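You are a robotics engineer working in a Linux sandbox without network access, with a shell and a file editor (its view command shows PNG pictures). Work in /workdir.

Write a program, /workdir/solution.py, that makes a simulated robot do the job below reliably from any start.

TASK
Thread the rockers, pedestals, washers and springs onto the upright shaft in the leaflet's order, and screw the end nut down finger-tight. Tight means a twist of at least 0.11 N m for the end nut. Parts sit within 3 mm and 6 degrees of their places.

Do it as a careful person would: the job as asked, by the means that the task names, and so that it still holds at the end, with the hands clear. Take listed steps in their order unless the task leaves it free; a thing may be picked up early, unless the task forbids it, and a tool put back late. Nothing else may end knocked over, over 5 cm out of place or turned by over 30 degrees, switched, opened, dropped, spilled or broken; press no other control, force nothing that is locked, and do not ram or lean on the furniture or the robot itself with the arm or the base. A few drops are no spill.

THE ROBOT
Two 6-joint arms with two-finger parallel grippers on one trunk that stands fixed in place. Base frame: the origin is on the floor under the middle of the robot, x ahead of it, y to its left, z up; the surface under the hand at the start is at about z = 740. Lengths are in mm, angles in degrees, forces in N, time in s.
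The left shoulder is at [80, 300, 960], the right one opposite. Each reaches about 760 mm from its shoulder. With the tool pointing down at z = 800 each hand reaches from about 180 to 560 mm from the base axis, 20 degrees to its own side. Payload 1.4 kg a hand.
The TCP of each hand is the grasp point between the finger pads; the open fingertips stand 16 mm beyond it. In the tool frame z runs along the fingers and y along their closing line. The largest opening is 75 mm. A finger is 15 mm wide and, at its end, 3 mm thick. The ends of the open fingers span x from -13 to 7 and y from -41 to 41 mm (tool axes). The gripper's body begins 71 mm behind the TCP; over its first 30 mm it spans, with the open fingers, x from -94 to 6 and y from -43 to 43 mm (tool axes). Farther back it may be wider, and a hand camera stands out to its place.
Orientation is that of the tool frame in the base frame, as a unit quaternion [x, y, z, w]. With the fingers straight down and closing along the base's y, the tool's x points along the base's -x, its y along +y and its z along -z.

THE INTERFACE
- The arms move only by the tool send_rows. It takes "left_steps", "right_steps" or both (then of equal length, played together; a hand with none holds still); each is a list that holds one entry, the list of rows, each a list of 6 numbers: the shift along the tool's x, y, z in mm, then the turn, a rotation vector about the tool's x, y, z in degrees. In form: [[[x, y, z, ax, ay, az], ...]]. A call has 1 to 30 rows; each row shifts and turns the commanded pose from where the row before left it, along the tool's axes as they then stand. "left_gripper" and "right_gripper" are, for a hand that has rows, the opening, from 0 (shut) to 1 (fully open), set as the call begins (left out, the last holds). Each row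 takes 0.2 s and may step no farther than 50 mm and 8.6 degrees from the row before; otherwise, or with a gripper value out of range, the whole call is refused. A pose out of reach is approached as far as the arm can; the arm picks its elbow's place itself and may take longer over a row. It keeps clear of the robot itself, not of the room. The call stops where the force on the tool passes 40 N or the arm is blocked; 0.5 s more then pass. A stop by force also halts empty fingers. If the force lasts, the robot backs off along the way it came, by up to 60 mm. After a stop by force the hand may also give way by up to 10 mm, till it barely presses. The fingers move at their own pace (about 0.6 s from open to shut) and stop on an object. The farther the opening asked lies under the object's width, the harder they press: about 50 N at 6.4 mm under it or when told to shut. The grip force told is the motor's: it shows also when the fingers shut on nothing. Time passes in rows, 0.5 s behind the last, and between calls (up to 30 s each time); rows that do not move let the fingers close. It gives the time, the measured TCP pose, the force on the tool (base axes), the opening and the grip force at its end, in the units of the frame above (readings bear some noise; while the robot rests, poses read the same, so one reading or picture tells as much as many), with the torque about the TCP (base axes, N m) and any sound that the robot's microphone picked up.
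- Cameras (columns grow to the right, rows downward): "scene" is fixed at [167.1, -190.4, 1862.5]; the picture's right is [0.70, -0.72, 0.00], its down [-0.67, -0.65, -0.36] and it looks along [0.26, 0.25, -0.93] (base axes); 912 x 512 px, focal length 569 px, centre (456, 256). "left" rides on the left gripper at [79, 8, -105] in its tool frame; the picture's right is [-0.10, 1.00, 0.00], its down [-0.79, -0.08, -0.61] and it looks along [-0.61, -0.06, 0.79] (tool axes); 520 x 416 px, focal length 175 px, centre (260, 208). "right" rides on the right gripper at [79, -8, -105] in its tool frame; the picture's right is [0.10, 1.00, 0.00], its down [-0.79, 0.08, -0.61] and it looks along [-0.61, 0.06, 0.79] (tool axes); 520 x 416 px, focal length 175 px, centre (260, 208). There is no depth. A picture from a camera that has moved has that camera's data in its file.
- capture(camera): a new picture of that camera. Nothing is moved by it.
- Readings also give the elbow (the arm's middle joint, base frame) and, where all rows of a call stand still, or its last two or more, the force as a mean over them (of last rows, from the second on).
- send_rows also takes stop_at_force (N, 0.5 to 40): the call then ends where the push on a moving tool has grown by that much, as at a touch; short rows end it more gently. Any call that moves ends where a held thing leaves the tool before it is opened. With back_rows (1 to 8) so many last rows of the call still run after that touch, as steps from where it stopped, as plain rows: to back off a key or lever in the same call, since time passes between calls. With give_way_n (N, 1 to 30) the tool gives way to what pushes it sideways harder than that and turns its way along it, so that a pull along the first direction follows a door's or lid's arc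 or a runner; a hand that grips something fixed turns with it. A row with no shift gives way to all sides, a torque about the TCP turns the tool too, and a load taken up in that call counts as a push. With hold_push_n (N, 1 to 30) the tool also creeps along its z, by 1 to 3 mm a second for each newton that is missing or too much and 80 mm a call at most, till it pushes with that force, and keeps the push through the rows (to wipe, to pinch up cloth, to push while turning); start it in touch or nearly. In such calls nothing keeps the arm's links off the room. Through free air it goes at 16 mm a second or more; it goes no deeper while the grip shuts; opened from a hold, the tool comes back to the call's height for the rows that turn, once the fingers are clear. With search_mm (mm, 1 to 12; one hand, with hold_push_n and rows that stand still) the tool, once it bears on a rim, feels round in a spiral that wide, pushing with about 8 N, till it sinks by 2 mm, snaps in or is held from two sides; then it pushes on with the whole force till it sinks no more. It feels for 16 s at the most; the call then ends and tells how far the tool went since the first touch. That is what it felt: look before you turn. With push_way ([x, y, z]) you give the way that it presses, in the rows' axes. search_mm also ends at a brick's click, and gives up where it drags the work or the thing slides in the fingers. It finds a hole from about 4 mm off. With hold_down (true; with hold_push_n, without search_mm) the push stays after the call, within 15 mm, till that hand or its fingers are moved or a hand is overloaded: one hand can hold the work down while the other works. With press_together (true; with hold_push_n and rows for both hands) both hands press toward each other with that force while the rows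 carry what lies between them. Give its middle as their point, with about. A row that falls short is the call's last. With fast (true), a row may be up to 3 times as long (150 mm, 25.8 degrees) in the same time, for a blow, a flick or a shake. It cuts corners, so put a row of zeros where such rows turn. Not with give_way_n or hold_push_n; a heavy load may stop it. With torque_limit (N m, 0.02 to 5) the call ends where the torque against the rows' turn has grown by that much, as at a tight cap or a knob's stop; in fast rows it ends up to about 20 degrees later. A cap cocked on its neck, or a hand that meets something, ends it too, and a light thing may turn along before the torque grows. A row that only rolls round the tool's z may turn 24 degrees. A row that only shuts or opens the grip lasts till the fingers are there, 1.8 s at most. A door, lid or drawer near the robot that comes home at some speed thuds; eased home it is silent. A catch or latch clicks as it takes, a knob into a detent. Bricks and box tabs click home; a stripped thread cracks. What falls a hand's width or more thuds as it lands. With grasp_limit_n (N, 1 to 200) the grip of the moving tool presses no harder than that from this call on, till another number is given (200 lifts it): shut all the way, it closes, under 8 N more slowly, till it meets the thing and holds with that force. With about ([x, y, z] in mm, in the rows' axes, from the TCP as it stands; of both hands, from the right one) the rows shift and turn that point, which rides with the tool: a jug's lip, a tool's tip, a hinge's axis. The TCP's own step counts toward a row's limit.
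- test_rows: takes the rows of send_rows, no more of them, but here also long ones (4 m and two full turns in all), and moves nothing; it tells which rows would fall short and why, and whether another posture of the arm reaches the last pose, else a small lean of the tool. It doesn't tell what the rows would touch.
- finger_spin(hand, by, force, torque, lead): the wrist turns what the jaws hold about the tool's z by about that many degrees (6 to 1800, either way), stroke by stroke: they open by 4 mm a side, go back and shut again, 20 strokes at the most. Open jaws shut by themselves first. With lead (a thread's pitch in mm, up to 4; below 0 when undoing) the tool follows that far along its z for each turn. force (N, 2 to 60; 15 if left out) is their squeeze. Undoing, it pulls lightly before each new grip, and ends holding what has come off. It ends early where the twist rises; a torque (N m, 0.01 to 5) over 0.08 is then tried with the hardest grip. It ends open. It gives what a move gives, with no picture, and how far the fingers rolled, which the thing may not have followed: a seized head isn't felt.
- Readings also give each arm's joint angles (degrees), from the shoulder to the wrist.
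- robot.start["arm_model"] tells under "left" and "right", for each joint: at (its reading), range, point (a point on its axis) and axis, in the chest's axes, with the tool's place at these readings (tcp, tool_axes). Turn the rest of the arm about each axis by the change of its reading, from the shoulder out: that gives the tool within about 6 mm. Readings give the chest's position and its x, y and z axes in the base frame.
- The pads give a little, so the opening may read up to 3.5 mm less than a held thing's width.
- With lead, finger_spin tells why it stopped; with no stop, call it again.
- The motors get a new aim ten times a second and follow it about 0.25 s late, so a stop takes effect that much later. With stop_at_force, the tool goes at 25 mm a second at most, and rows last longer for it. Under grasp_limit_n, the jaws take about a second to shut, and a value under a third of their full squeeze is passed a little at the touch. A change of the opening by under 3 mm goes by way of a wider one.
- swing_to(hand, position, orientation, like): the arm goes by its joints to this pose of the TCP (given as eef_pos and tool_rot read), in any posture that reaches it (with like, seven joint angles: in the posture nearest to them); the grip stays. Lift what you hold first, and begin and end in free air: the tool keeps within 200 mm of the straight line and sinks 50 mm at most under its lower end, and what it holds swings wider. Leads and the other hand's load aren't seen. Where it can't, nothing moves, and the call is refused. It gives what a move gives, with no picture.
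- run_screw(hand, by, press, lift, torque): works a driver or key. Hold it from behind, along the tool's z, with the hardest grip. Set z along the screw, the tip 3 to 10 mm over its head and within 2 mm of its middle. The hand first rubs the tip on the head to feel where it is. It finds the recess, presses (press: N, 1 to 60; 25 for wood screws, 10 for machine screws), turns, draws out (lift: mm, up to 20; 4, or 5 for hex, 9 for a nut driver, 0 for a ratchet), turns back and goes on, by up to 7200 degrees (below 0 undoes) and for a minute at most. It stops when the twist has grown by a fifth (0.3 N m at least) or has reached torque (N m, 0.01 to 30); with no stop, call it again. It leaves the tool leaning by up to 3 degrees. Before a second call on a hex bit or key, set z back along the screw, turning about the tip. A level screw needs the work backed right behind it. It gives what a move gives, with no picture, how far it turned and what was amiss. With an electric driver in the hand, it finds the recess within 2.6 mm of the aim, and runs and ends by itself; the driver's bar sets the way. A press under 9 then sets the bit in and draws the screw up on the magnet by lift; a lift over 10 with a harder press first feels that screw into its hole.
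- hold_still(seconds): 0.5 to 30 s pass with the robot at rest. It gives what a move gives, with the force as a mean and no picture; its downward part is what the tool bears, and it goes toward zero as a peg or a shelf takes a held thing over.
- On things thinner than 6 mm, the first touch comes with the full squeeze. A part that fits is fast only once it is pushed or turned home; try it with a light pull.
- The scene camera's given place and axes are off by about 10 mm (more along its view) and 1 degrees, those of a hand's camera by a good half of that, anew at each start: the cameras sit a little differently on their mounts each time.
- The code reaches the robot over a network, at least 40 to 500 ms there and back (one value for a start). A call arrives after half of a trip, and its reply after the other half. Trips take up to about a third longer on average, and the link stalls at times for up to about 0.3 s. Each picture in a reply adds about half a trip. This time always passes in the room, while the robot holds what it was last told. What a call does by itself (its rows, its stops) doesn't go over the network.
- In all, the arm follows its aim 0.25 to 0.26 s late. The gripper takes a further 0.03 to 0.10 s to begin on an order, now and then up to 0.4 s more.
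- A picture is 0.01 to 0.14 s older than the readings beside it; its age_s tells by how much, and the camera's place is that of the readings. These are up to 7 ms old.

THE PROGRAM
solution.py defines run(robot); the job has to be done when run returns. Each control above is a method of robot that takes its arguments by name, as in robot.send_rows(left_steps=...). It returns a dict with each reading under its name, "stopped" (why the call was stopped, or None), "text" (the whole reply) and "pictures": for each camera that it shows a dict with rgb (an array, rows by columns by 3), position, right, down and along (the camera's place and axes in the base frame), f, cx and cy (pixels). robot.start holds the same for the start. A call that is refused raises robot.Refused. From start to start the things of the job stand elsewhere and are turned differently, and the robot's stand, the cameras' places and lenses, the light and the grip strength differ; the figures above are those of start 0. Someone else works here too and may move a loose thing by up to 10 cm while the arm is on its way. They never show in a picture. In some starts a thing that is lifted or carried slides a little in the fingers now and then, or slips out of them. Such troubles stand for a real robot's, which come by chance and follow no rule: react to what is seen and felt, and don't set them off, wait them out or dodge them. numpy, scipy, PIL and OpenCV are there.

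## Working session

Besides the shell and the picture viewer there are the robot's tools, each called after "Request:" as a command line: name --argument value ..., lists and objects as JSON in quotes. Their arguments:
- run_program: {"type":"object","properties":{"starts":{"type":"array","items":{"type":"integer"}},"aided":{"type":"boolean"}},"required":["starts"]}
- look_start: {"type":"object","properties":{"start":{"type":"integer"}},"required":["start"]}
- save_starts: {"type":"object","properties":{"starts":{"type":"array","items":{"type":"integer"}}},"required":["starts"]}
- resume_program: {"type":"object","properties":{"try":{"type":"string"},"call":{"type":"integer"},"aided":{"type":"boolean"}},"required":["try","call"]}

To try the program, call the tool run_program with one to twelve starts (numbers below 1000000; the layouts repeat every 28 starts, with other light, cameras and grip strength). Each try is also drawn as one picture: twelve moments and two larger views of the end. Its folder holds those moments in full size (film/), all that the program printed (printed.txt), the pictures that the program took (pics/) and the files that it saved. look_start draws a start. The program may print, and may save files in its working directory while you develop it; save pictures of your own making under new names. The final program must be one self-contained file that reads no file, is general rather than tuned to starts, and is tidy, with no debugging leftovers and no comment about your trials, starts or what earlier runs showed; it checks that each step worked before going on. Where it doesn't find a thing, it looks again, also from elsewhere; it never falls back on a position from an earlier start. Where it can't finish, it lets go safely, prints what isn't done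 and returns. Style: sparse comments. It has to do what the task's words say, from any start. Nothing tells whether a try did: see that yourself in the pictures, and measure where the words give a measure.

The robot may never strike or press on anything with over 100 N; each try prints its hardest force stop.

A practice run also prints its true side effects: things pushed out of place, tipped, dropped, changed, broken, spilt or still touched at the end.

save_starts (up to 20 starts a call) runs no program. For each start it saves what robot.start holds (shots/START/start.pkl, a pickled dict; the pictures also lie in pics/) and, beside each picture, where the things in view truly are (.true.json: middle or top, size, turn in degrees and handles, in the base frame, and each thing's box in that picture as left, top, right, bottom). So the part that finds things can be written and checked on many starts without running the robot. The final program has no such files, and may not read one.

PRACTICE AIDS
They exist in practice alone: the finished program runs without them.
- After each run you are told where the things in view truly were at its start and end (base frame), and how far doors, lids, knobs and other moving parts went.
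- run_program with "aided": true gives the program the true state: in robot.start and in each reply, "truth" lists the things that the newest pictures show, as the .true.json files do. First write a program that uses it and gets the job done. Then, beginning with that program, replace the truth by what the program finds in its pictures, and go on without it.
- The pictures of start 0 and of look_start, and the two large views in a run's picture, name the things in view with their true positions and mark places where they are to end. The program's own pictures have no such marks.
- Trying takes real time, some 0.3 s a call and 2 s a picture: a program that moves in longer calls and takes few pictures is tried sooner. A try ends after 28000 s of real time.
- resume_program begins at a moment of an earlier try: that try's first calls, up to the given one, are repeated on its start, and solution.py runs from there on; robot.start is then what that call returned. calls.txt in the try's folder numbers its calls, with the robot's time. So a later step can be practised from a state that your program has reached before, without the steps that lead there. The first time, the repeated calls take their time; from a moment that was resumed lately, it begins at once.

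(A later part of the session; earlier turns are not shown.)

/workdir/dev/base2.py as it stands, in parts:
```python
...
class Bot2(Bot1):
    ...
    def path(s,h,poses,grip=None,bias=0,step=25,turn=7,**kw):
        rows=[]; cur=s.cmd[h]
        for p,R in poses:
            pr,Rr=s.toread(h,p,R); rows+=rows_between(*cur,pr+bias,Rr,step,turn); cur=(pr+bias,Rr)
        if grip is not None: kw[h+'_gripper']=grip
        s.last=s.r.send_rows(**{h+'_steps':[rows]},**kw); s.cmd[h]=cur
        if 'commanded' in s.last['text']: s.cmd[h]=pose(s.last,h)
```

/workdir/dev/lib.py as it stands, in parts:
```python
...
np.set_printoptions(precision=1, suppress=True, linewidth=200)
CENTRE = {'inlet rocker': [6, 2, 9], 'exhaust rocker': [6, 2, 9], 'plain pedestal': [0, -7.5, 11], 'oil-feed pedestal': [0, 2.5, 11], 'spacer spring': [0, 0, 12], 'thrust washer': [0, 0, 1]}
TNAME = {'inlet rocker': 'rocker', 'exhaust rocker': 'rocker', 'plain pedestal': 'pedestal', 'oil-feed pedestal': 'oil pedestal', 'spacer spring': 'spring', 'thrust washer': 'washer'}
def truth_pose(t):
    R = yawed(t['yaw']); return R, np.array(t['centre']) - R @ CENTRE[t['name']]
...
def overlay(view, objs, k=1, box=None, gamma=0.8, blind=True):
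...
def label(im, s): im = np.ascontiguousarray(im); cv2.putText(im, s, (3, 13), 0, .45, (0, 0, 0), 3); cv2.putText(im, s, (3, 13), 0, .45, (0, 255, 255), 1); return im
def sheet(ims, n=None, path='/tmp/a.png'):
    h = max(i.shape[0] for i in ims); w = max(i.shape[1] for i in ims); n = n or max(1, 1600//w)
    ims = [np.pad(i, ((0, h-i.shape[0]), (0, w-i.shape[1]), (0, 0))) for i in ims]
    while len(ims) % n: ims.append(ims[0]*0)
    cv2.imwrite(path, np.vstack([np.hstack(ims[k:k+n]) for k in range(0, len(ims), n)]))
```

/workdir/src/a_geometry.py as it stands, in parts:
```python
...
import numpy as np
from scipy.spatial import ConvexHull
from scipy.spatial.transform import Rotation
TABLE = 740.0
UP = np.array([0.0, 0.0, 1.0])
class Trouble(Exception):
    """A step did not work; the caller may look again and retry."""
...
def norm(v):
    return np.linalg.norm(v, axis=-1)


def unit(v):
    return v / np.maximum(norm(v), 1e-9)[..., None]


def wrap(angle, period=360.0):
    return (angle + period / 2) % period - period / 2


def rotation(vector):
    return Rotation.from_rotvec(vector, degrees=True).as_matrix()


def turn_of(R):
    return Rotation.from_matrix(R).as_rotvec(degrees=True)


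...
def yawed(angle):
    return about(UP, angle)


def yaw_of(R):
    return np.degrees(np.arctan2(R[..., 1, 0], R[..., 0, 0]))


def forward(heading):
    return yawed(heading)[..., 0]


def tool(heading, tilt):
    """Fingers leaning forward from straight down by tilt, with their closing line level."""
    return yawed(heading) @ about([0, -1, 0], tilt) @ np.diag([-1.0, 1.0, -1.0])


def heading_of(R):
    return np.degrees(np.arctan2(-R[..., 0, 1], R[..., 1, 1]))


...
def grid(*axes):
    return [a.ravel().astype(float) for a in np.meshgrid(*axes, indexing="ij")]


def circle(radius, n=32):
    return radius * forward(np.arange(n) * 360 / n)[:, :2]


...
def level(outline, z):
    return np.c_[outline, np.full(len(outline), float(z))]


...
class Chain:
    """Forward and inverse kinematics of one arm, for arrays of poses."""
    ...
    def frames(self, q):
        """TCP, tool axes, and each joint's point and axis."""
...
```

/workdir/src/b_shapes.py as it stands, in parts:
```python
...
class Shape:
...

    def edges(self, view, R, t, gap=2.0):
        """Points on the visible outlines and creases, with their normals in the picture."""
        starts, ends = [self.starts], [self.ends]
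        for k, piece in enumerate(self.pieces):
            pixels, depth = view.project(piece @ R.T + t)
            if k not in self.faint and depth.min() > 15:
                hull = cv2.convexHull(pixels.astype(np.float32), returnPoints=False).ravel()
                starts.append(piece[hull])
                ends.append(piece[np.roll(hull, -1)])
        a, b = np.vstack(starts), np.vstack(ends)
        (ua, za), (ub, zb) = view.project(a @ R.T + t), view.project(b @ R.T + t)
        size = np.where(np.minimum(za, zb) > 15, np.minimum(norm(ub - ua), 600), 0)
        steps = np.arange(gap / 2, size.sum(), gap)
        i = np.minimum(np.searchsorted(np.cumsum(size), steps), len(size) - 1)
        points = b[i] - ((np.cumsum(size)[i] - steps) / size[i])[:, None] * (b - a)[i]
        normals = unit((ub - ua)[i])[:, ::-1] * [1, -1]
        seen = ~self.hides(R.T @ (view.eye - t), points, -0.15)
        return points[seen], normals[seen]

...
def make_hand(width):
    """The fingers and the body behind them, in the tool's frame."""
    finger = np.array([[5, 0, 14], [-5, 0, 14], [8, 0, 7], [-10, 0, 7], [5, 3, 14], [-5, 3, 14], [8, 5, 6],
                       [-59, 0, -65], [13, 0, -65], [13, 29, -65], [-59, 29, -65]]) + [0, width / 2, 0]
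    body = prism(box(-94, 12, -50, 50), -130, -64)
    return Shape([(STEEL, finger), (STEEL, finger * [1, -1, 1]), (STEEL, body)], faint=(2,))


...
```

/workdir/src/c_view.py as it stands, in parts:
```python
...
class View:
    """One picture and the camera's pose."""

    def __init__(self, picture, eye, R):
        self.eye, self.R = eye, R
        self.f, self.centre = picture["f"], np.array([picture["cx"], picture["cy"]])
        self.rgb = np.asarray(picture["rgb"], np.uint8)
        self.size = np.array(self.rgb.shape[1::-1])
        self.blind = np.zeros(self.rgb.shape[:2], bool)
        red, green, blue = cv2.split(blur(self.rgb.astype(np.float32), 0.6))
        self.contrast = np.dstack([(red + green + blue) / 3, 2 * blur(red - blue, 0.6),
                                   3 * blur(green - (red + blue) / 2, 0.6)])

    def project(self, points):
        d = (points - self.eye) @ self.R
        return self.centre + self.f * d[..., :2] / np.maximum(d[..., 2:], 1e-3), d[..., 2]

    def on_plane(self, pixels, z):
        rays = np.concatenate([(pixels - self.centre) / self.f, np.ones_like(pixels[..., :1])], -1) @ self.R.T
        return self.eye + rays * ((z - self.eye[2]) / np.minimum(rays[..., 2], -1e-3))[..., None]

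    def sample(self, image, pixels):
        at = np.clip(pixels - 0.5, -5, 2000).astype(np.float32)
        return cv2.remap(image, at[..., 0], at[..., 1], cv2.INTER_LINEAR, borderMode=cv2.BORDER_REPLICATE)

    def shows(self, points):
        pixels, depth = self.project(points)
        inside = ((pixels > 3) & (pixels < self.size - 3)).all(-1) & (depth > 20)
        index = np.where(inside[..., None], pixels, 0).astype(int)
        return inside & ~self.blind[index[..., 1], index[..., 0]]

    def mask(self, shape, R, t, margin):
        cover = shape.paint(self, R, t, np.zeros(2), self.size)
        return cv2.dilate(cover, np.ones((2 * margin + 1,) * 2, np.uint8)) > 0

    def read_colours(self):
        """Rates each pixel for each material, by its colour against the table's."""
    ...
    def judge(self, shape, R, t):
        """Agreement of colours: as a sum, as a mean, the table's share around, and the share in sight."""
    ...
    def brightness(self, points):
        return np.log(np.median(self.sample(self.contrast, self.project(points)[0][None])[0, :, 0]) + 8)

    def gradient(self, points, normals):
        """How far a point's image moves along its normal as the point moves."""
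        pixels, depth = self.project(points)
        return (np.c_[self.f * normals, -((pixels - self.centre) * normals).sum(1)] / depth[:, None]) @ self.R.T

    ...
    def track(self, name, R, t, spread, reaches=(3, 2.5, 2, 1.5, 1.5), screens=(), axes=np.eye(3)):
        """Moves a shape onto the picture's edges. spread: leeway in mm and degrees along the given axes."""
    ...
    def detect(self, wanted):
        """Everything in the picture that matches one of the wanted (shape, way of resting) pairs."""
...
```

```bash
cd /workdir; cat > src/d_arm.py <<'E'


# ---------------------------------------------------------------- arms

FINGER = np.array([[4, 2, 12.5, 2.5], [-4, 2, 12.5, 2.5], [4, 3, 4, 4], [-8, 3, 4, 4], [4, 5, -8, 6], [-15, 5, -8, 6],
                   [2, 8, -24, 9], [-23, 8, -24, 9], [-2, 12, -46, 14], [-34, 12, -46, 14]], float)
BODY = np.array([[-80, 29, -85, 15], [-80, -29, -85, 15], [-80, 0, -85, 15], [-8, 29, -85, 15], [-8, -29, -85, 15],
                 [-44, 0, -112, 48], [-44, 0, -150, 42], [35, 0, -125, 20], [72, 10, -118, 24], [72, -10, -118, 24]], float)
FULL_OPENING = 75.0


def axes_of(picture):
    return Rotation.from_matrix(np.c_[picture["right"], picture["down"], picture["along"]]).as_matrix()


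class Arm:
    """One arm. Poses are true ones: the readings are corrected by the errors that the survey finds."""

    def __init__(self, robot, name):
        start = robot.start
        self.robot, self.name, self.side = robot, name, 1 if name == "left" else -1
        self.chain = Chain(start["arm_model"][name], np.array(start["chest position"]))
        self.error = np.zeros(15)
        self.offsets, self.base, self.camera_shift, self.camera_turn = np.split(self.error, [6, 9, 12])
        self.take(start)
        p, R = self.aim = self.reading
        picture = start["pictures"][name]
        self.eye, self.lens = R.T @ (picture["position"] - p), R.T @ axes_of(picture)
        self.bias = np.zeros(6)

    def take(self, reply):
        self.reading = (np.array(reply[self.name + "_eef_pos"]),
                        Rotation.from_quat(reply[self.name + "_tool_rot"]).as_matrix())
        self.width = reply[self.name + "_gripper_width"]

    @property
    def joints(self):
        return self.chain.solve(*self.reading) + self.offsets

    @property
    def pose(self):
        return self.place(self.joints)

    def place(self, q):
        p, R = self.chain.pose(q)
        return p + self.base, R

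    def solve(self, p, R):
        return self.chain.solve(p - self.base, R)

    def margin(self, q):
        return np.minimum(self.chain.margin(q), self.chain.margin(q - self.offsets))

    def spheres(self, q, width):
        """Centres and radii of spheres that cover the fingers, the hand, the wrist and the forearm."""
        p, R, points, _ = self.chain.frames(q)
        fingers = np.concatenate([FINGER, FINGER * [1, -1, 1, 1]])
        spread = np.sign(fingers[:, 1:2]) * [0, 0.5, 0] * np.asarray(width, float)[..., None, None]
        elbow, bend, motor = (points[..., i, :] for i in (2, 3, 4))
        wrist = p + R @ self.chain.R.T @ (self.chain.wrist - self.chain.tcp)
        links = [wrist, 1.5 * motor - 0.5 * wrist] + [bend + share * (elbow - bend) for share in (0, 0.25, 0.5)]
        hand = [p[..., None, :] + local @ np.swapaxes(R, -1, -2) for local in (fingers[:, :3] + spread, BODY[:, :3])]
        return (np.concatenate(hand + [np.stack(links, -2)], -2) + self.base,
                np.r_[fingers[:, 3], BODY[:, 3], 40, 42, 52, 45, 45])

    def locate(self, view):
        """Sets the view's pose, and how that changes with this arm's errors."""
        p, R, points, axes = self.chain.frames(view.joints + self.offsets)
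        eye = p + R @ (self.eye + self.camera_shift)
        view.eye = eye + self.base + view.slack[:3]
        view.R = rotation(view.slack[3:]) @ R @ rotation(self.camera_turn) @ self.lens
        view.tool = p + self.base, R
        none = np.zeros((3, 3))
        view.motion = np.block([[np.radians(np.cross(axes, eye - points)).T, np.eye(3), R, none],
                                [axes.T, none, none, R]])

    def look(self, picture=None):
        picture = picture or self.robot.capture(camera=self.name)["pictures"][self.name]
        R = axes_of(picture) @ self.lens.T
        view = View(picture, self, self.chain.solve(picture["position"] - R @ self.eye, R))
        self.locate(view)
        view.blind = view.mask(make_hand(self.width), *view.tool[::-1], 4 if self.error.any() else 8)
        return view

    def send(self, poses, step, opening=None, **options):
        """Plays rows through poses as the arm reads them; returns why it stopped, if it did."""
        rows = []
        for p, R in poses:
            p0, R0 = self.aim
            turn = turn_of(R0.T @ R)
            n = int(max(norm(p - p0) / step, norm(turn) / 8.4)) + 1
            rows += [np.r_[(R0 @ rotation(turn * k / n)).T @ (p - p0) / n, turn / n].tolist() for k in range(n)]
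            self.aim = p, R
        if opening is not None:
            options[self.name + "_gripper"] = float(np.clip(opening / FULL_OPENING, 0, 1))
        for first in range(0, len(rows), 30):
            reply = self.robot.send_rows(**{self.name + "_steps": [rows[first:first + 30]]}, **options)
            self.take(reply)
            if reply["stopped"] or "commanded pose is now" in reply["text"]:
                self.aim, self.bias = self.reading, np.zeros(6)
                return reply["stopped"] or "the arm fell short"
        return None

    def command(self, p, R):
        p, R = self.chain.pose(self.solve(p, R) - self.offsets)
        return p + self.bias[:3], rotation(self.bias[3:]) @ R

    def go(self, *poses, step=25.0, **options):
        """Straight moves through true poses."""
        stopped = self.send([self.command(p, R) for p, R in poses], step, **options)
        if stopped:
            raise Trouble(f"the {self.name} arm stopped: {stopped}")

    def sweep(self, path, step=36.0, **options):
        """A move through joint angles."""
        dense = np.vstack([np.linspace(a, b, 40) for a, b in zip(path, path[1:])])
        p, R = self.chain.pose(dense - self.offsets)
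        turns = norm(turn_of(np.swapaxes(R[:-1], 1, 2) @ R[1:]))
        rows = np.r_[0, np.cumsum(np.maximum(norm(np.diff(p, axis=0)) / step, turns / 7.5)) + 1e-6]
        marks = np.r_[np.linspace(0, rows[-1], int(rows[-1]) + 2)[1:-1], max(rows[-1] - 0.25, 0), rows[-1]]
        q = np.stack([np.interp(np.sort(marks), rows, column) for column in dense.T], -1)
        self.bias = np.zeros(6)
        stopped = self.send(zip(*self.chain.pose(q - self.offsets)), 49.0, **options)
        if stopped:
            raise Trouble(f"the {self.name} arm stopped: {stopped}")

    def miss(self, p, R):
        here, axes = self.pose
        return np.r_[p - here, turn_of(R @ axes.T)]

    def settle(self, p, R, within=(0.8, 0.8, 1.2), tries=4):
        """Leads the command until the soft joints have come to the pose."""
        for _ in range(tries):
            miss = self.miss(p, R)
            if (np.abs(miss[:3]) < within).all() and norm(miss[3:]) < 1.2:
                break
            self.bias = np.clip(self.bias + miss * [0.85, 0.85, 0.85, 0.6, 0.6, 0.6], -12, 12)
            self.go((p, R))
        return self.miss(p, R)

    def grip(self, opening, force=None):
        options = {} if force is None else {"grasp_limit_n": force}
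        self.send([self.aim], 1.0, opening, **options)
        return self.width
E
python3 - <<'E'
import re
s=open('/workdir/src/c_view.py').read()
s=s.replace('''    """One picture and the camera's pose."""

    def __init__(self, picture, eye, R):
        self.eye, self.R = eye, R
''','''    """One picture of a hand's camera; its arm sets the pose."""

    def __init__(self, picture, arm, joints):
        self.arm, self.joints, self.slack = arm, joints, np.zeros(6)
        self.eye = self.R = self.tool = self.motion = self.table = self.rates = None
''')
open('/workdir/src/c_view.py','w').write(s)
s=open('/workdir/src/b_shapes.py').read()
s=s.replace('''    def edges(self, view''','''    def distance(self, points):
        return np.maximum.reduceat(points @ self.planes[:, :3].T + self.planes[:, 3], self.first, 1).min(1)

    def edges(self, view''')
open('/workdir/src/b_shapes.py','w').write(s)
E
```

```text
(no output)
```

```bash
cd /workdir; cat > src/e_bench.py <<'E'


# ---------------------------------------------------------------- the bench

CELLS = np.dstack(np.meshgrid(np.arange(150.0, 960, 10), np.arange(-750.0, 760, 10), [TABLE], indexing="ij"))


@dataclass(eq=False)
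class Thing:
    name: str
    R: np.ndarray
    t: np.ndarray
    sightings: list = field(default_factory=list)
    kind: str = ""

    @property
    def shape(self):
        return SHAPES[self.name]

    @property
    def middle(self):
        return self.t + self.R @ self.shape.middle


def at_cells(image, points):
    index = np.round((points[..., :2] - CELLS[0, 0, :2]) / 10).astype(int)
    index = np.clip(index, 0, np.array(image.shape) - 1)
    return image[index[..., 0], index[..., 1]]


def distance_from(cells):
    return 10 * cv2.distanceTransform((~cells).astype(np.uint8), cv2.DIST_L2, 5) - 5


class Bench:
    """What is known to stand on the table, and how the arms get around it."""

    def __init__(self, robot):
        self.arms = [Arm(robot, "left"), Arm(robot, "right")]
        self.things, self.stack, self.fixture = [], [], None
        self.bare = np.zeros(CELLS.shape[:2], bool)
        self.to_wall = self.to_edge = np.full(CELLS.shape[:2], 1e3)

    def map_table(self, views):
        """Whatever lies beyond the table that has been seen counts as a wall."""
        for view in views:
            sharp = view.shows(CELLS) & (norm(CELLS - view.eye) < 3.2 * (view.eye[2] - TABLE))
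            self.bare |= sharp & (view.sample(view.table, view.project(CELLS)[0]) > 0.7)
        table = self.bare.copy()
        for thing in self.things:
            table |= thing.shape.distance((CELLS.reshape(-1, 3) + UP - thing.t) @ thing.R).reshape(table.shape) < 25
        table = cv2.morphologyEx(table.astype(np.uint8), cv2.MORPH_OPEN, np.ones((3, 3), np.uint8))
        table = cv2.morphologyEx(table, cv2.MORPH_CLOSE, np.ones((9, 9), np.uint8))
        _, patches = cv2.connectedComponents(table, connectivity=4)
        table = patches == at_cells(patches, self.fixture.t)
        self.to_edge = distance_from(~table)
        self.to_wall = distance_from(~table & (CELLS[..., 0] > 600))

    def clearance(self, arm, q, width, skip=(), load=None, landing=False):
        """The least gap between the arm and its surroundings, for each row of joint angles."""
        centres, radii = arm.spheres(q, width)
        if load is not None:
            p, R = arm.place(q)
            points = load.shape.points[::len(load.shape.points) // 24] @ load.R.T + load.t
            centres = np.concatenate([p[:, None] + points @ np.swapaxes(R, 1, 2), centres], 1)
            radii = np.r_[np.full(len(points), 2.0), radii]
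        x, y, z = np.moveaxis(centres, -1, 0)
        low = landing & (radii < 7)
        gaps = np.min([z - TABLE + 60 * low, np.maximum(x - 170, z - 930), arm.side * y + 290, 630 - np.abs(y),
                       np.maximum(at_cells(self.to_wall, centres), z - 1070)], 0)
        for thing in self.things + self.stack:
            if thing not in skip:
                reach = norm(thing.shape.points - thing.shape.middle).max() + 40 + radii
                near = (norm(centres - thing.middle) < reach) & (z - radii < thing.t[2] + 40 + 2 * thing.shape.radius)
                gaps[near] = np.minimum(gaps[near], thing.shape.distance((centres[near] - thing.t) @ thing.R))
        return np.minimum((gaps - radii).min(1), 40)

    def route(self, arm, goal, width, load=None, gap=16.0):
        """Joint angles to pass on a clear way to the goal."""
        start = arm.joints
        ends = self.clearance(arm, np.array([start, goal]), width, load=load)
        near = []
        for p, R in map(arm.place, (start, goal)):
            back, rise = grid([0, 70, 140], [-60, 0, 60, 130])
            near.append(arm.solve(p - back[:, None] * forward(heading_of(R)) + rise[:, None] * UP, R))
        x, y, z, heading = grid([330, 430], [0, 170, 320], [860, 1000], [-60, -10])
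        far = arm.solve(np.c_[x, arm.side * y, z], tool(arm.side * heading, 35))
        nodes = np.vstack([start, goal, *near, far])
        free = (arm.margin(nodes) > 0) & (self.clearance(arm, nodes, width, load=load) > gap)
        nodes = nodes[np.r_[True, True, free[2:]]]
        places = arm.place(nodes)[0]
        length = norm(places[:, None] - places) + 2 * norm(nodes[:, None] - nodes) + 30
        checked = set()
        while True:
            cost, before = dijkstra(length, indices=1, return_predecessors=True)
            if not np.isfinite(cost[0]):
                raise Trouble(f"no clear way for the {arm.name} arm")
            way = [0]
            while way[-1] != 1:
                way.append(before[way[-1]])
            legs = [leg for leg in zip(way, way[1:]) if leg not in checked]
            if not legs:
                return nodes[way]
            for a, b in legs:
                q = np.linspace(nodes[a], nodes[b], int(length[a, b] / 20) + 2)
                eased = (ends + 0.15 * norm(arm.place(q)[0][:, None] - places[:2])).min(1) - 1.5
                checked.add((a, b))
                if (self.clearance(arm, q, width, load=load) < np.minimum(gap, eased)).any():
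                    length[a, b] = length[b, a] = np.inf
                    break

    def travel(self, arm, p, R, opening=None, load=None, gap=16.0):
        """Takes one arm to a pose, with the other one out of its way."""
        for other in self.arms:
            if other is not arm:
                self.park(other)
        way = self.route(arm, arm.solve(p, R), max(arm.width, opening or 0), load, gap)
        arm.sweep(way, 36.0 if load is None else 28.0, opening=opening)

    def park(self, arm):
        p, R = parking(arm)
        if norm(arm.pose[0] - p) > 50:
            arm.sweep(self.route(arm, arm.solve(p, R), FULL_OPENING), opening=FULL_OPENING)

    def look_at(self, spot, arms=None, height=210.0, gap=25.0):
        """A picture from a clear place that shows this spot of the table."""
        heading, tilt = grid(np.arange(-105, 106, 15), [0, 12, 24, 36])
        R = tool(heading, tilt)
        eye = np.r_[spot[:2], TABLE + height] - height * np.tan(np.radians(tilt + 16))[:, None] * forward(heading)
        choices = []
        for arm in arms or self.arms:
            p = eye - R @ arm.eye
            q = arm.solve(p, R)
            score = 0.5 * np.minimum(arm.margin(q), 25) - tilt - 0.04 * norm(p - arm.pose[0])
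            usable = (arm.margin(q) > 4) & (self.clearance(arm, q, FULL_OPENING) > gap)
            choices += [(score[i], arm, p[i], R[i]) for i in np.flatnonzero(usable)]
        if not choices:
            return None
        _, arm, p, R = max(choices, key=lambda choice: choice[0])
        self.travel(arm, p, R, FULL_OPENING, gap=gap)
        return arm.look()

    def screens(self, view, thing):
        """The things that may hide a part of this one."""
        ray = unit(thing.middle - view.eye)
        return [(other.shape, other.R, other.t) for other in self.things + self.stack if other is not thing
                and norm(np.cross(other.middle - view.eye, ray)) < other.shape.radius + thing.shape.radius
                and (other.middle - thing.middle) @ ray < other.shape.radius]


def parking(arm):
    return np.array([330.0, arm.side * 400, 930]), tool(arm.side * 20, 10)
E
cat > src/f_survey.py <<'E'


# ---------------------------------------------------------------- survey

ORDER = ["inlet rocker", "plain pedestal", "exhaust rocker", "washer", "spring", "washer",
         "inlet rocker", "oil pedestal", "exhaust rocker", "washer", "spring", "washer",
         "inlet rocker", "plain pedestal", "exhaust rocker", "washer", "nut"]
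ARM_SPREAD = np.repeat([3.0, 3.0, 20.0, 5.0, 0.6], 3)
VIEW_SPREAD = np.repeat([0.5, 0.15], 3)
SURVEY_RING = [(330, 290, 920, -80, 0), (450, 320, 930, -30, 25), (340, 350, 920, 50, 10)]
UPRIGHT = np.eye(3)


def family(name):
    return name.split()[-1]


def adjust(arms, views, things, scales):
    """Fits the arms' errors, the things' places and some slack in each view to all sightings."""
    blocks = ([(arm, arm.error, ARM_SPREAD) for arm in arms] + [(view, view.slack, VIEW_SPREAD) for view in views]
              + [(thing, np.zeros(3), np.full(3, 50.0)) for thing in things])
    ends = np.cumsum([len(value) for _, value, _ in blocks])
    index = {id(owner): np.arange(end - len(value), end) for (owner, value, _), end in zip(blocks, ends)}
    prior = np.concatenate([spread for _, _, spread in blocks]) ** -2.0
    for scale in scales:
        H, g = np.diag(prior), -prior * np.concatenate([value for _, value, _ in blocks])
        for thing in things:
            period = thing.shape.period
            for seen in thing.sightings:
                view, twist = seen.view, yaw_of(seen.R @ thing.R.T)
                R = yawed(twist - (wrap(twist, period) if period else 0)) @ thing.R
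                placed = seen.points @ R.T + thing.t
                miss = ((seen.pixels - view.project(placed)[0]) * seen.normals).sum(1)
                G = view.gradient(placed, seen.normals)
                by_view = -np.c_[G, np.radians(np.cross(placed - view.eye, G))]
                by_yaw = np.radians(np.cross(placed - thing.t, G))[:, 2] * bool(period)
                J = np.c_[by_view @ view.motion, by_view, G[:, :2], by_yaw]
                weights = seen.weights / (1 + np.average(miss ** 2, weights=seen.weights + 1e-9) / scale ** 2) ** 2
                at = np.concatenate([index[id(owner)] for owner in (view.arm, view, thing)])
                H[np.ix_(at, at)] += (J.T * weights) @ J
                g[at] += (J.T * weights) @ miss
        step = np.linalg.solve(H, g)
        for owner, value, _ in blocks[:len(arms) + len(views)]:
            value += step[index[id(owner)]]
        for view in views:
            view.arm.locate(view)
        for thing in things:
            dx, dy, turn = step[index[id(thing)]]
            thing.R, thing.t = yawed(turn) @ thing.R, thing.t + [dx, dy, 0]


def cluster(found, gate):
    """Groups the sightings of several views into things."""
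    things = []
    for seen, pixel in sorted(found, key=lambda pair: norm(pair[0].t - pair[0].view.eye)):
        t, period = seen.view.on_plane(pixel, TABLE), seen.shape.period
        reach = gate * (2 if seen.name in ("fixture", "rack") else 1)
        same = [thing for thing in things if thing.name == seen.name and norm(thing.t - t) < reach
                and all(other.view is not seen.view for other in thing.sightings)
                and (not period or abs(wrap(yaw_of(seen.R @ thing.R.T), period)) < 20)]
        if same:
            min(same, key=lambda thing: norm(thing.t - t)).sightings.append(seen)
        else:
            things.append(Thing(seen.name, yawed(yaw_of(seen.R)), t, [seen]))
    return things


def evidence(thing, views):
    """How well the colours bear a thing out, in the views that show it; near ones count most."""
    total = weight = 1e-9
    for view in views:
        _, mean, _, share = view.judge(thing.shape, thing.R, thing.t)
        if share > 0.6:
            near = share * (200 / norm(thing.middle - view.eye)) ** 3
            total, weight = total + near * mean, weight + near
    return total / weight if weight > 1e-6 else -1.0


def shade(rocker, views):
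    """A rocker's brightness against the table around it."""
    top = np.array([[x, y, 15] for x in (20, 25, 30, 35) for y in (-2, 0, 1.5)]) @ rocker.R.T + rocker.t
    around = level(circle(60) + rocker.t[:2], TABLE)
    shades = []
    for view in views:
        bare = view.shows(around) & (view.sample(view.table, view.project(around)[0][None])[0] > 0.7)
        if view.shows(top).all() and bare.sum() > 5 and norm(rocker.t - view.eye) < 2.2 * (view.eye[2] - TABLE):
            shades.append(view.brightness(top) - view.brightness(around[bare]))
    return np.median(shades) if shades else 0.0


def nipple(pedestal, views):
    """Above zero where the oil nipple shows."""
    return sum(view.judge(SHAPES["oil pedestal"], pedestal.R, pedestal.t)[0]
               - view.judge(SHAPES["pedestal"], pedestal.R, pedestal.t)[0] for view in views)


class Survey:
    """Finds the fixture and the parts, and from them the errors of the arms and cameras."""

    def __init__(self, bench):
        self.bench, self.views, self.coloured, self.found = bench, [], [], []

    def add(self, view):
        if view is not None:
            view.read_colours()
            self.views.append(view)
            self.coloured.append(view)
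            for seen in view.detect([(name, UPRIGHT) for name in SEEDS]):
                self.found.append((seen, view.project(seen.t)[0]))

    def register(self):
        bench = self.bench
        for gate in (45, 25, 14):
            things = cluster(self.found, gate)
            adjust(bench.arms, self.views, things, gate / np.array([2, 4, 8, 14]))
        bench.things = []
        for thing in sorted(things, key=lambda thing: -len(thing.sightings) * thing.shape.radius):
            overlaps = any(other.shape.distance((thing.middle[None] * [1, 1, 0] + (TABLE + 4) * UP - other.t) @ other.R) < 6
                           or (other.name == thing.name and thing.name in ("fixture", "rack"))
                           for other in bench.things)
            if not overlaps and evidence(thing, self.coloured) > 0.25:
                bench.things.append(thing)
        bench.fixture = next((thing for thing in bench.things if thing.name == "fixture"), None)
        if bench.fixture is None:
            return
        for rack in [thing for thing in bench.things if thing.name == "rack"]:
            washers = [Thing("washer", UPRIGHT, rack.t + rack.R @ peg) for peg in PEGS]
            bench.things += [washer for washer in washers if evidence(washer, self.coloured) > -0.3]
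        self.sort_out()
        self.refine((3, 2, 1.5, 1.5))
        bench.map_table(self.coloured)

    def refine(self, reaches):
        """Follows every thing's edges in every view that shows it."""
        bench = self.bench
        for thing in bench.things:
            views = [view for view in self.views if thing is bench.fixture or (
                view in self.coloured and view.shows(thing.middle) and norm(thing.middle - view.eye) < 450)]
            tracked = [view.track(thing.name, thing.R, thing.t, [3, 3, 2, 0.7, 0.7, 2], reaches, bench.screens(view, thing))
                       for view in views]
            thing.sightings = [seen for seen in tracked if seen.support > 0.4 and len(seen.points) > 20]
        adjust(bench.arms, self.views, bench.things, (4, 2, 1.2, 1, 1))

    def sort_out(self):
        """Tells the light rockers from the dark ones and the oil pedestal from the plain ones."""
        rockers = [thing for thing in self.bench.things if thing.name == "rocker"]
        shades = np.array([shade(rocker, self.coloured) for rocker in rockers])
        for thing in self.bench.things:
            thing.kind = thing.name
            if family(thing.name) == "pedestal":
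                oil = nipple(thing, self.coloured) > 0
                thing.name, thing.kind = ("oil pedestal",) * 2 if oil else ("pedestal", "plain pedestal")
        for rocker, value in zip(rockers, shades):
            divide = np.median(shades) if len(rockers) == 6 else 0.0
            rocker.kind = "inlet rocker" if value > divide else "exhaust rocker"

    def missing(self):
        kinds = [thing.kind for thing in self.bench.things]
        return [kind for kind in dict.fromkeys(ORDER) if kinds.count(kind) < ORDER.count(kind)]

    def run(self):
        bench = self.bench
        for arm in bench.arms:
            self.add(arm.look(arm.robot.start["pictures"][arm.name]))
        for arm in bench.arms:
            for x, y, z, heading, tilt in SURVEY_RING:
                arm.sweep([arm.joints, arm.solve(np.array([x, arm.side * y, z]), tool(arm.side * heading, tilt))])
                self.add(arm.look())
        self.register()
        if bench.fixture is None:
            raise Trouble("the fixture is nowhere to be seen")
        shaft = bench.fixture.t * [1, 1, 0]
        for arm in bench.arms:
            for x, y in ((-170, 40), (130, 150)):
                self.add(bench.look_at(shaft + [x, arm.side * y, 0], [arm], gap=30.0))
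            for heading, back, z in ((-65, 110, 860), (-65, 45, 1050), (-10, 45, 1050)):
                R = tool(arm.side * heading, 52)
                p = shaft - back * forward(arm.side * heading) + z * UP
                q = arm.solve(p, R)[None]
                if arm.margin(q) > 2 and bench.clearance(arm, q, FULL_OPENING) > 14:
                    bench.travel(arm, p, R, FULL_OPENING, gap=25.0)
                    self.views.append(arm.look())
        self.register()
        self.refine((5, 3, 2, 1.5, 1.5))
        for x, y in SEARCH:
            if self.missing():
                self.add(bench.look_at(np.array([x, y])))
                self.register()


SEARCH = [(700, -200), (700, 100), (520, -430), (520, 430), (340, -220), (340, 220), (680, -400), (680, 350),
          (520, -200), (520, 200), (330, 0), (330, -450), (330, 450)]
E
sed -i 's/^from scipy.spatial import ConvexHull/from scipy.sparse.csgraph import dijkstra\nfrom scipy.spatial import ConvexHull/' src/a_geometry.py
cat > src/z_run.py <<'E'


def run(robot):
    bench = Bench(robot)
    survey = Survey(bench)
    survey.run()
    print("missing", survey.missing())
E
cat > dev/wrap.py <<'E'


# ---- dev wrapper: records every call for offline replay
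import pickle as _pickle, time as _time, traceback as _tb
_run = run
class _Rec:
    def __init__(s, robot): s._r = robot; s.start = robot.start; s.Refused = robot.Refused; s.log = []
    def __getattr__(s, name):
        def call(**kw):
            r = getattr(s._r, name)(**kw)
            keep = dict(r); keep['pictures'] = {c: {k: v for k, v in p.items() if k != 'rgb'} for c, p in (r.get('pictures') or {}).items()}
            s.log.append((name, kw, keep))
            heard = [l for l in r['text'].split('\n') if l.startswith('heard')]
            if heard or r.get('stopped'): print('  #%d t=%s' % (len(s.log), r.get('clock')), heard, r.get('stopped') or '')
            return r
        return call
def run(robot):
    np.set_printoptions(precision=1, suppress=True, linewidth=200)
    rec = _Rec(robot); t0 = _time.process_time()
    try: _run(rec)
    except Exception: print(_tb.format_exc()[-900:])
    print('calls', len(rec.log), 'cpu %.0f' % (_time.process_time() - t0))
    _pickle.dump(dict(start=robot.start, log=rec.log), open('log.pkl', 'wb'))
E
cat > build.sh <<'E'
#!/bin/bash
# ./build.sh [dev]
cd /workdir; cat src/*.py > solution.py
if [ "$1" = dev ]; then cat dev/wrap.py >> solution.py; fi
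python3 -m py_compile solution.py && wc -l solution.py
E
chmod +x build.sh; ./build.sh dev
python3 - <<'E'
exec(open('/workdir/dev/lib.py').read())
print(CELLS.shape, CELLS[0,0], CELLS[1,2])
E
```

```text
1043 solution.py
(81, 151, 3) [ 150. -750.  740.] [ 160. -730.  740.]
```

Request:
run_program --starts '[0]' --aided true

```text
start 0: the program ran to its end; ended at 119 s after 48 calls; force stops 0; side effects: none; picture: runs/013_start0/film.png
truly, at the start (base frame, mm): inlet rocker middle [414.0, 194.0, 749.0], turned 107.0 degrees; plain pedestal middle [641.0, -80.0, 751.0], turned 3.0 degrees; exhaust rocker middle [326.0, 259.0, 749.0], turned 82.0 degrees; thrust washer middle [445.0, -304.0, 757.0], turned -90.0 degrees; spacer spring middle [525.0, -310.0, 752.0], turned 104.0 degrees; thrust washer middle [445.0, -252.0, 757.0], turned -90.0 degrees; inlet rocker middle [551.0, 191.0, 749.0], turned -138.0 degrees; oil-feed pedestal middle [742.0, -176.0, 751.0], turned -156.0 degrees; exhaust rocker middle [339.0, -117.0, 749.0], turned -76.0 degrees; thrust washer middle [445.0, -200.0, 757.0], turned -90.0 degrees; spacer spring middle [477.0, -404.0, 752.0], turned 177.0 degrees; thrust washer middle [445.0, -148.0, 757.0], turned -90.0 degrees; inlet rocker middle [454.0, 347.0, 749.0], turned 124.0 degrees; plain pedestal middle [602.0, 56.0, 751.0], turned 128.0 degrees; exhaust rocker middle [306.0, 105.0, 749.0], turned -39.0 degrees; thrust washer middle [445.0, -96.0, 757.0], turned -90.0 degrees
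truly, at the end (base frame, mm): inlet rocker middle [414.0, 194.0, 749.0], turned 107.0 degrees; plain pedestal middle [641.0, -80.0, 751.0], turned 3.0 degrees; exhaust rocker middle [326.0, 259.0, 749.0], turned 82.0 degrees; thrust washer middle [445.0, -304.0, 757.0], turned -90.0 degrees; spacer spring middle [525.0, -310.0, 752.0], turned 104.0 degrees; thrust washer middle [445.0, -252.0, 757.0], turned -90.0 degrees; inlet rocker middle [551.0, 191.0, 749.0], turned -138.0 degrees; oil-feed pedestal middle [742.0, -176.0, 751.0], turned -156.0 degrees; exhaust rocker middle [339.0, -117.0, 749.0], turned -76.0 degrees; thrust washer middle [445.0, -200.0, 757.0], turned -90.0 degrees; spacer spring middle [477.0, -404.0, 752.0], turned 177.0 degrees; thrust washer middle [445.0, -148.0, 757.0], turned -90.0 degrees; inlet rocker middle [454.0, 347.0, 749.0], turned 124.0 degrees; plain pedestal middle [602.0, 56.0, 751.0], turned 128.0 degrees; exhaust rocker middle [306.0, 105.0, 749.0], turned -39.0 degrees; thrust washer middle [445.0, -96.0, 757.0], turned -90.0 degrees
missing []
calls 48 cpu 44
```

```bash
cd /workdir; cat >> dev/lib.py <<'E'
class End(BaseException): pass
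def load(run):
    d = glob.glob(f'/workdir/runs/{run}*')[0] if not os.path.isdir(run) else run
    D = pickle.load(open(d + '/log.pkl', 'rb')); D['dir'] = d; return D
class Replay:
    class Refused(Exception): pass
    def __init__(s, run, upto=None):
        s.D = load(run); s.start = s.D['start']; s.i = 0; s.upto = upto or len(s.D['log']); s.last = s.start
        s.files = sorted(f for f in glob.glob(s.D['dir'] + '/pics/*.png') if not os.path.basename(f).startswith('000_'))
        s.files.sort(key=lambda f: int(os.path.basename(f).split('_')[0])); s.k = 0
    def __getattr__(s, name):
        def call(**kw):
            if s.i >= s.upto: raise End()
            n, k, r = s.D['log'][s.i]; s.i += 1
            if n != name: raise End(f'call {s.i}: {name} instead of {n}')
            r = dict(r); r['pictures'] = {c: dict(p) for c, p in r['pictures'].items()}
            for c, p in r['pictures'].items(): p['rgb'] = cv2.imread(s.files[s.k])[:, :, ::-1].copy(); s.k += 1
            s.last = r; return r
        return call
def truths(D, upto=None):
    out = {}
    for r in [D['start']] + [e[2] for e in D['log'][:upto]]:
        for t in r.get('truth') or []:
            out[(t['name'], tuple(np.round(np.array(t['centre'])[:2] / 3)))] = t
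    return list(out.values())
KIND = {'inlet rocker': 'inlet rocker', 'exhaust rocker': 'exhaust rocker', 'plain pedestal': 'plain pedestal', 'oil-feed pedestal': 'oil pedestal', 'spacer spring': 'spring', 'thrust washer': 'washer'}
E
cat > dev/sv.py <<'E'
exec(open('/workdir/dev/lib.py').read())
def check(run, draw=False):
    rb = Replay(run); bench = Bench(rb); sv = Survey(bench); t0 = time.time()
    try: sv.run()
    except End as e: print('END', e)
    T = [t for t in truths(rb.D, rb.i) if t['name'] in CENTRE]; A = []; B = []; Y = []; bad = []; used = []
    for t in T:
        R, p = truth_pose(t); th = min(bench.things, key=lambda x: norm(x.t - p) + 99 * (x.name in ('rack', 'fixture')))
        if norm(th.t - p) > 35: bad.append(('miss', t['name'], p.round().tolist())); continue
        if th.kind != KIND[t['name']]: bad.append(('kind', t['name'], th.kind))
        A.append(th.t[:2]); B.append(p[:2]); Y.append(wrap(yaw_of(th.R) - t['yaw']) if th.shape.period else np.nan); used.append(th)
    A = np.array(A); B = np.array(B); a = A - A.mean(0); b = B - B.mean(0)
    ang = np.degrees(np.arctan2((a[:, 0] * b[:, 1] - a[:, 1] * b[:, 0]).sum(), (a * b).sum())); res = a @ yawed(ang)[:2, :2].T - b
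    rk = [x for x in bench.things if x.name == 'rocker']
    print(run, 'shift', B.mean(0) - A.mean(0), 'ang %.1f' % ang, 'res rms %.1f max %.1f' % (np.sqrt((res ** 2).sum(1).mean()), norm(res).max()), 'yaw max %.1f' % np.nanmax(np.abs(np.array(Y) + ang)), 'fixyaw %.1f' % wrap(yaw_of(bench.fixture.R) + ang, 180),
          'views', len(sv.views), 'extra', [(x.name, x.t[:2].round().tolist()) for x in bench.things if x not in used and x.name not in ('rack', 'fixture', 'nut', 'washer')], sv.missing(), bad, 't%.0f' % (time.time() - t0))
    print('    shade', np.sort([shade(x, sv.coloured) for x in rk]).round(2).tolist(), 'nip', [round(nipple(x, sv.coloured)) for x in bench.things if 'ped' in x.name], 'ev', np.sort([evidence(x, sv.coloured) for x in bench.things])[:3].round(2).tolist(), 'minsee', min(len(x.sightings) for x in bench.things), 'fix', len(bench.fixture.sightings), 'off', [np.abs(a.offsets).max().round(1).item() for a in bench.arms], 'slack', np.abs([v.slack for v in sv.views]).max(0).round(2).tolist())
    if draw:
        ims = [label(overlay(v, [(x.shape, x.R, x.t) for x in bench.things], 1, (0, 0, 520, 300)), str(i)) for i, v in enumerate(sv.views)]
        m = np.dstack([bench.bare * 120, (bench.to_edge > 0) * 120, (bench.to_wall < 0) * 200]).astype(np.uint8)[::-1, ::-1]
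        sheet(ims + [cv2.resize(m, None, fx=3, fy=3, interpolation=0)], 4)
    return bench, sv
if __name__ == '__main__':
    for run in sys.argv[2:]: check(run, sys.argv[1] == 'd')
E
export OMP_NUM_THREADS=1; ls runs/013_start0/pics | head -12; python3 dev/sv.py d 013_start0
```

```text
000_left.json
000_left.png
000_right.json
000_right.png
000_scene.json
000_scene.png
003_left.json
003_left.png
005_left.json
005_left.png
008_left.json
008_left.png
013_start0 shift [ -7.1 -14.6] ang -4.2 res rms 1.8 max 3.4 yaw max 1.4 fixyaw -0.2 views 23 extra [('oil pedestal', [760.0, -139.0]), ('spring', [511.0, -390.0])] [] [('miss', 'oil-feed pedestal', [741.0, -174.0, 740.0]), ('miss', 'spacer spring', [477.0, -404.0, 740.0])] t47
    shade [-0.6000000238418579, -0.4699999988079071, -0.41999998688697815, 0.33000001311302185, 0.3799999952316284, 0.4099999964237213] nip [141, -995, -715] ev [0.45, 0.55, 0.6] minsee 1 fix 18 off [5.7, 3.5] slack [0.61, 0.67, 1.06, 0.25, 0.25, 0.29]
```

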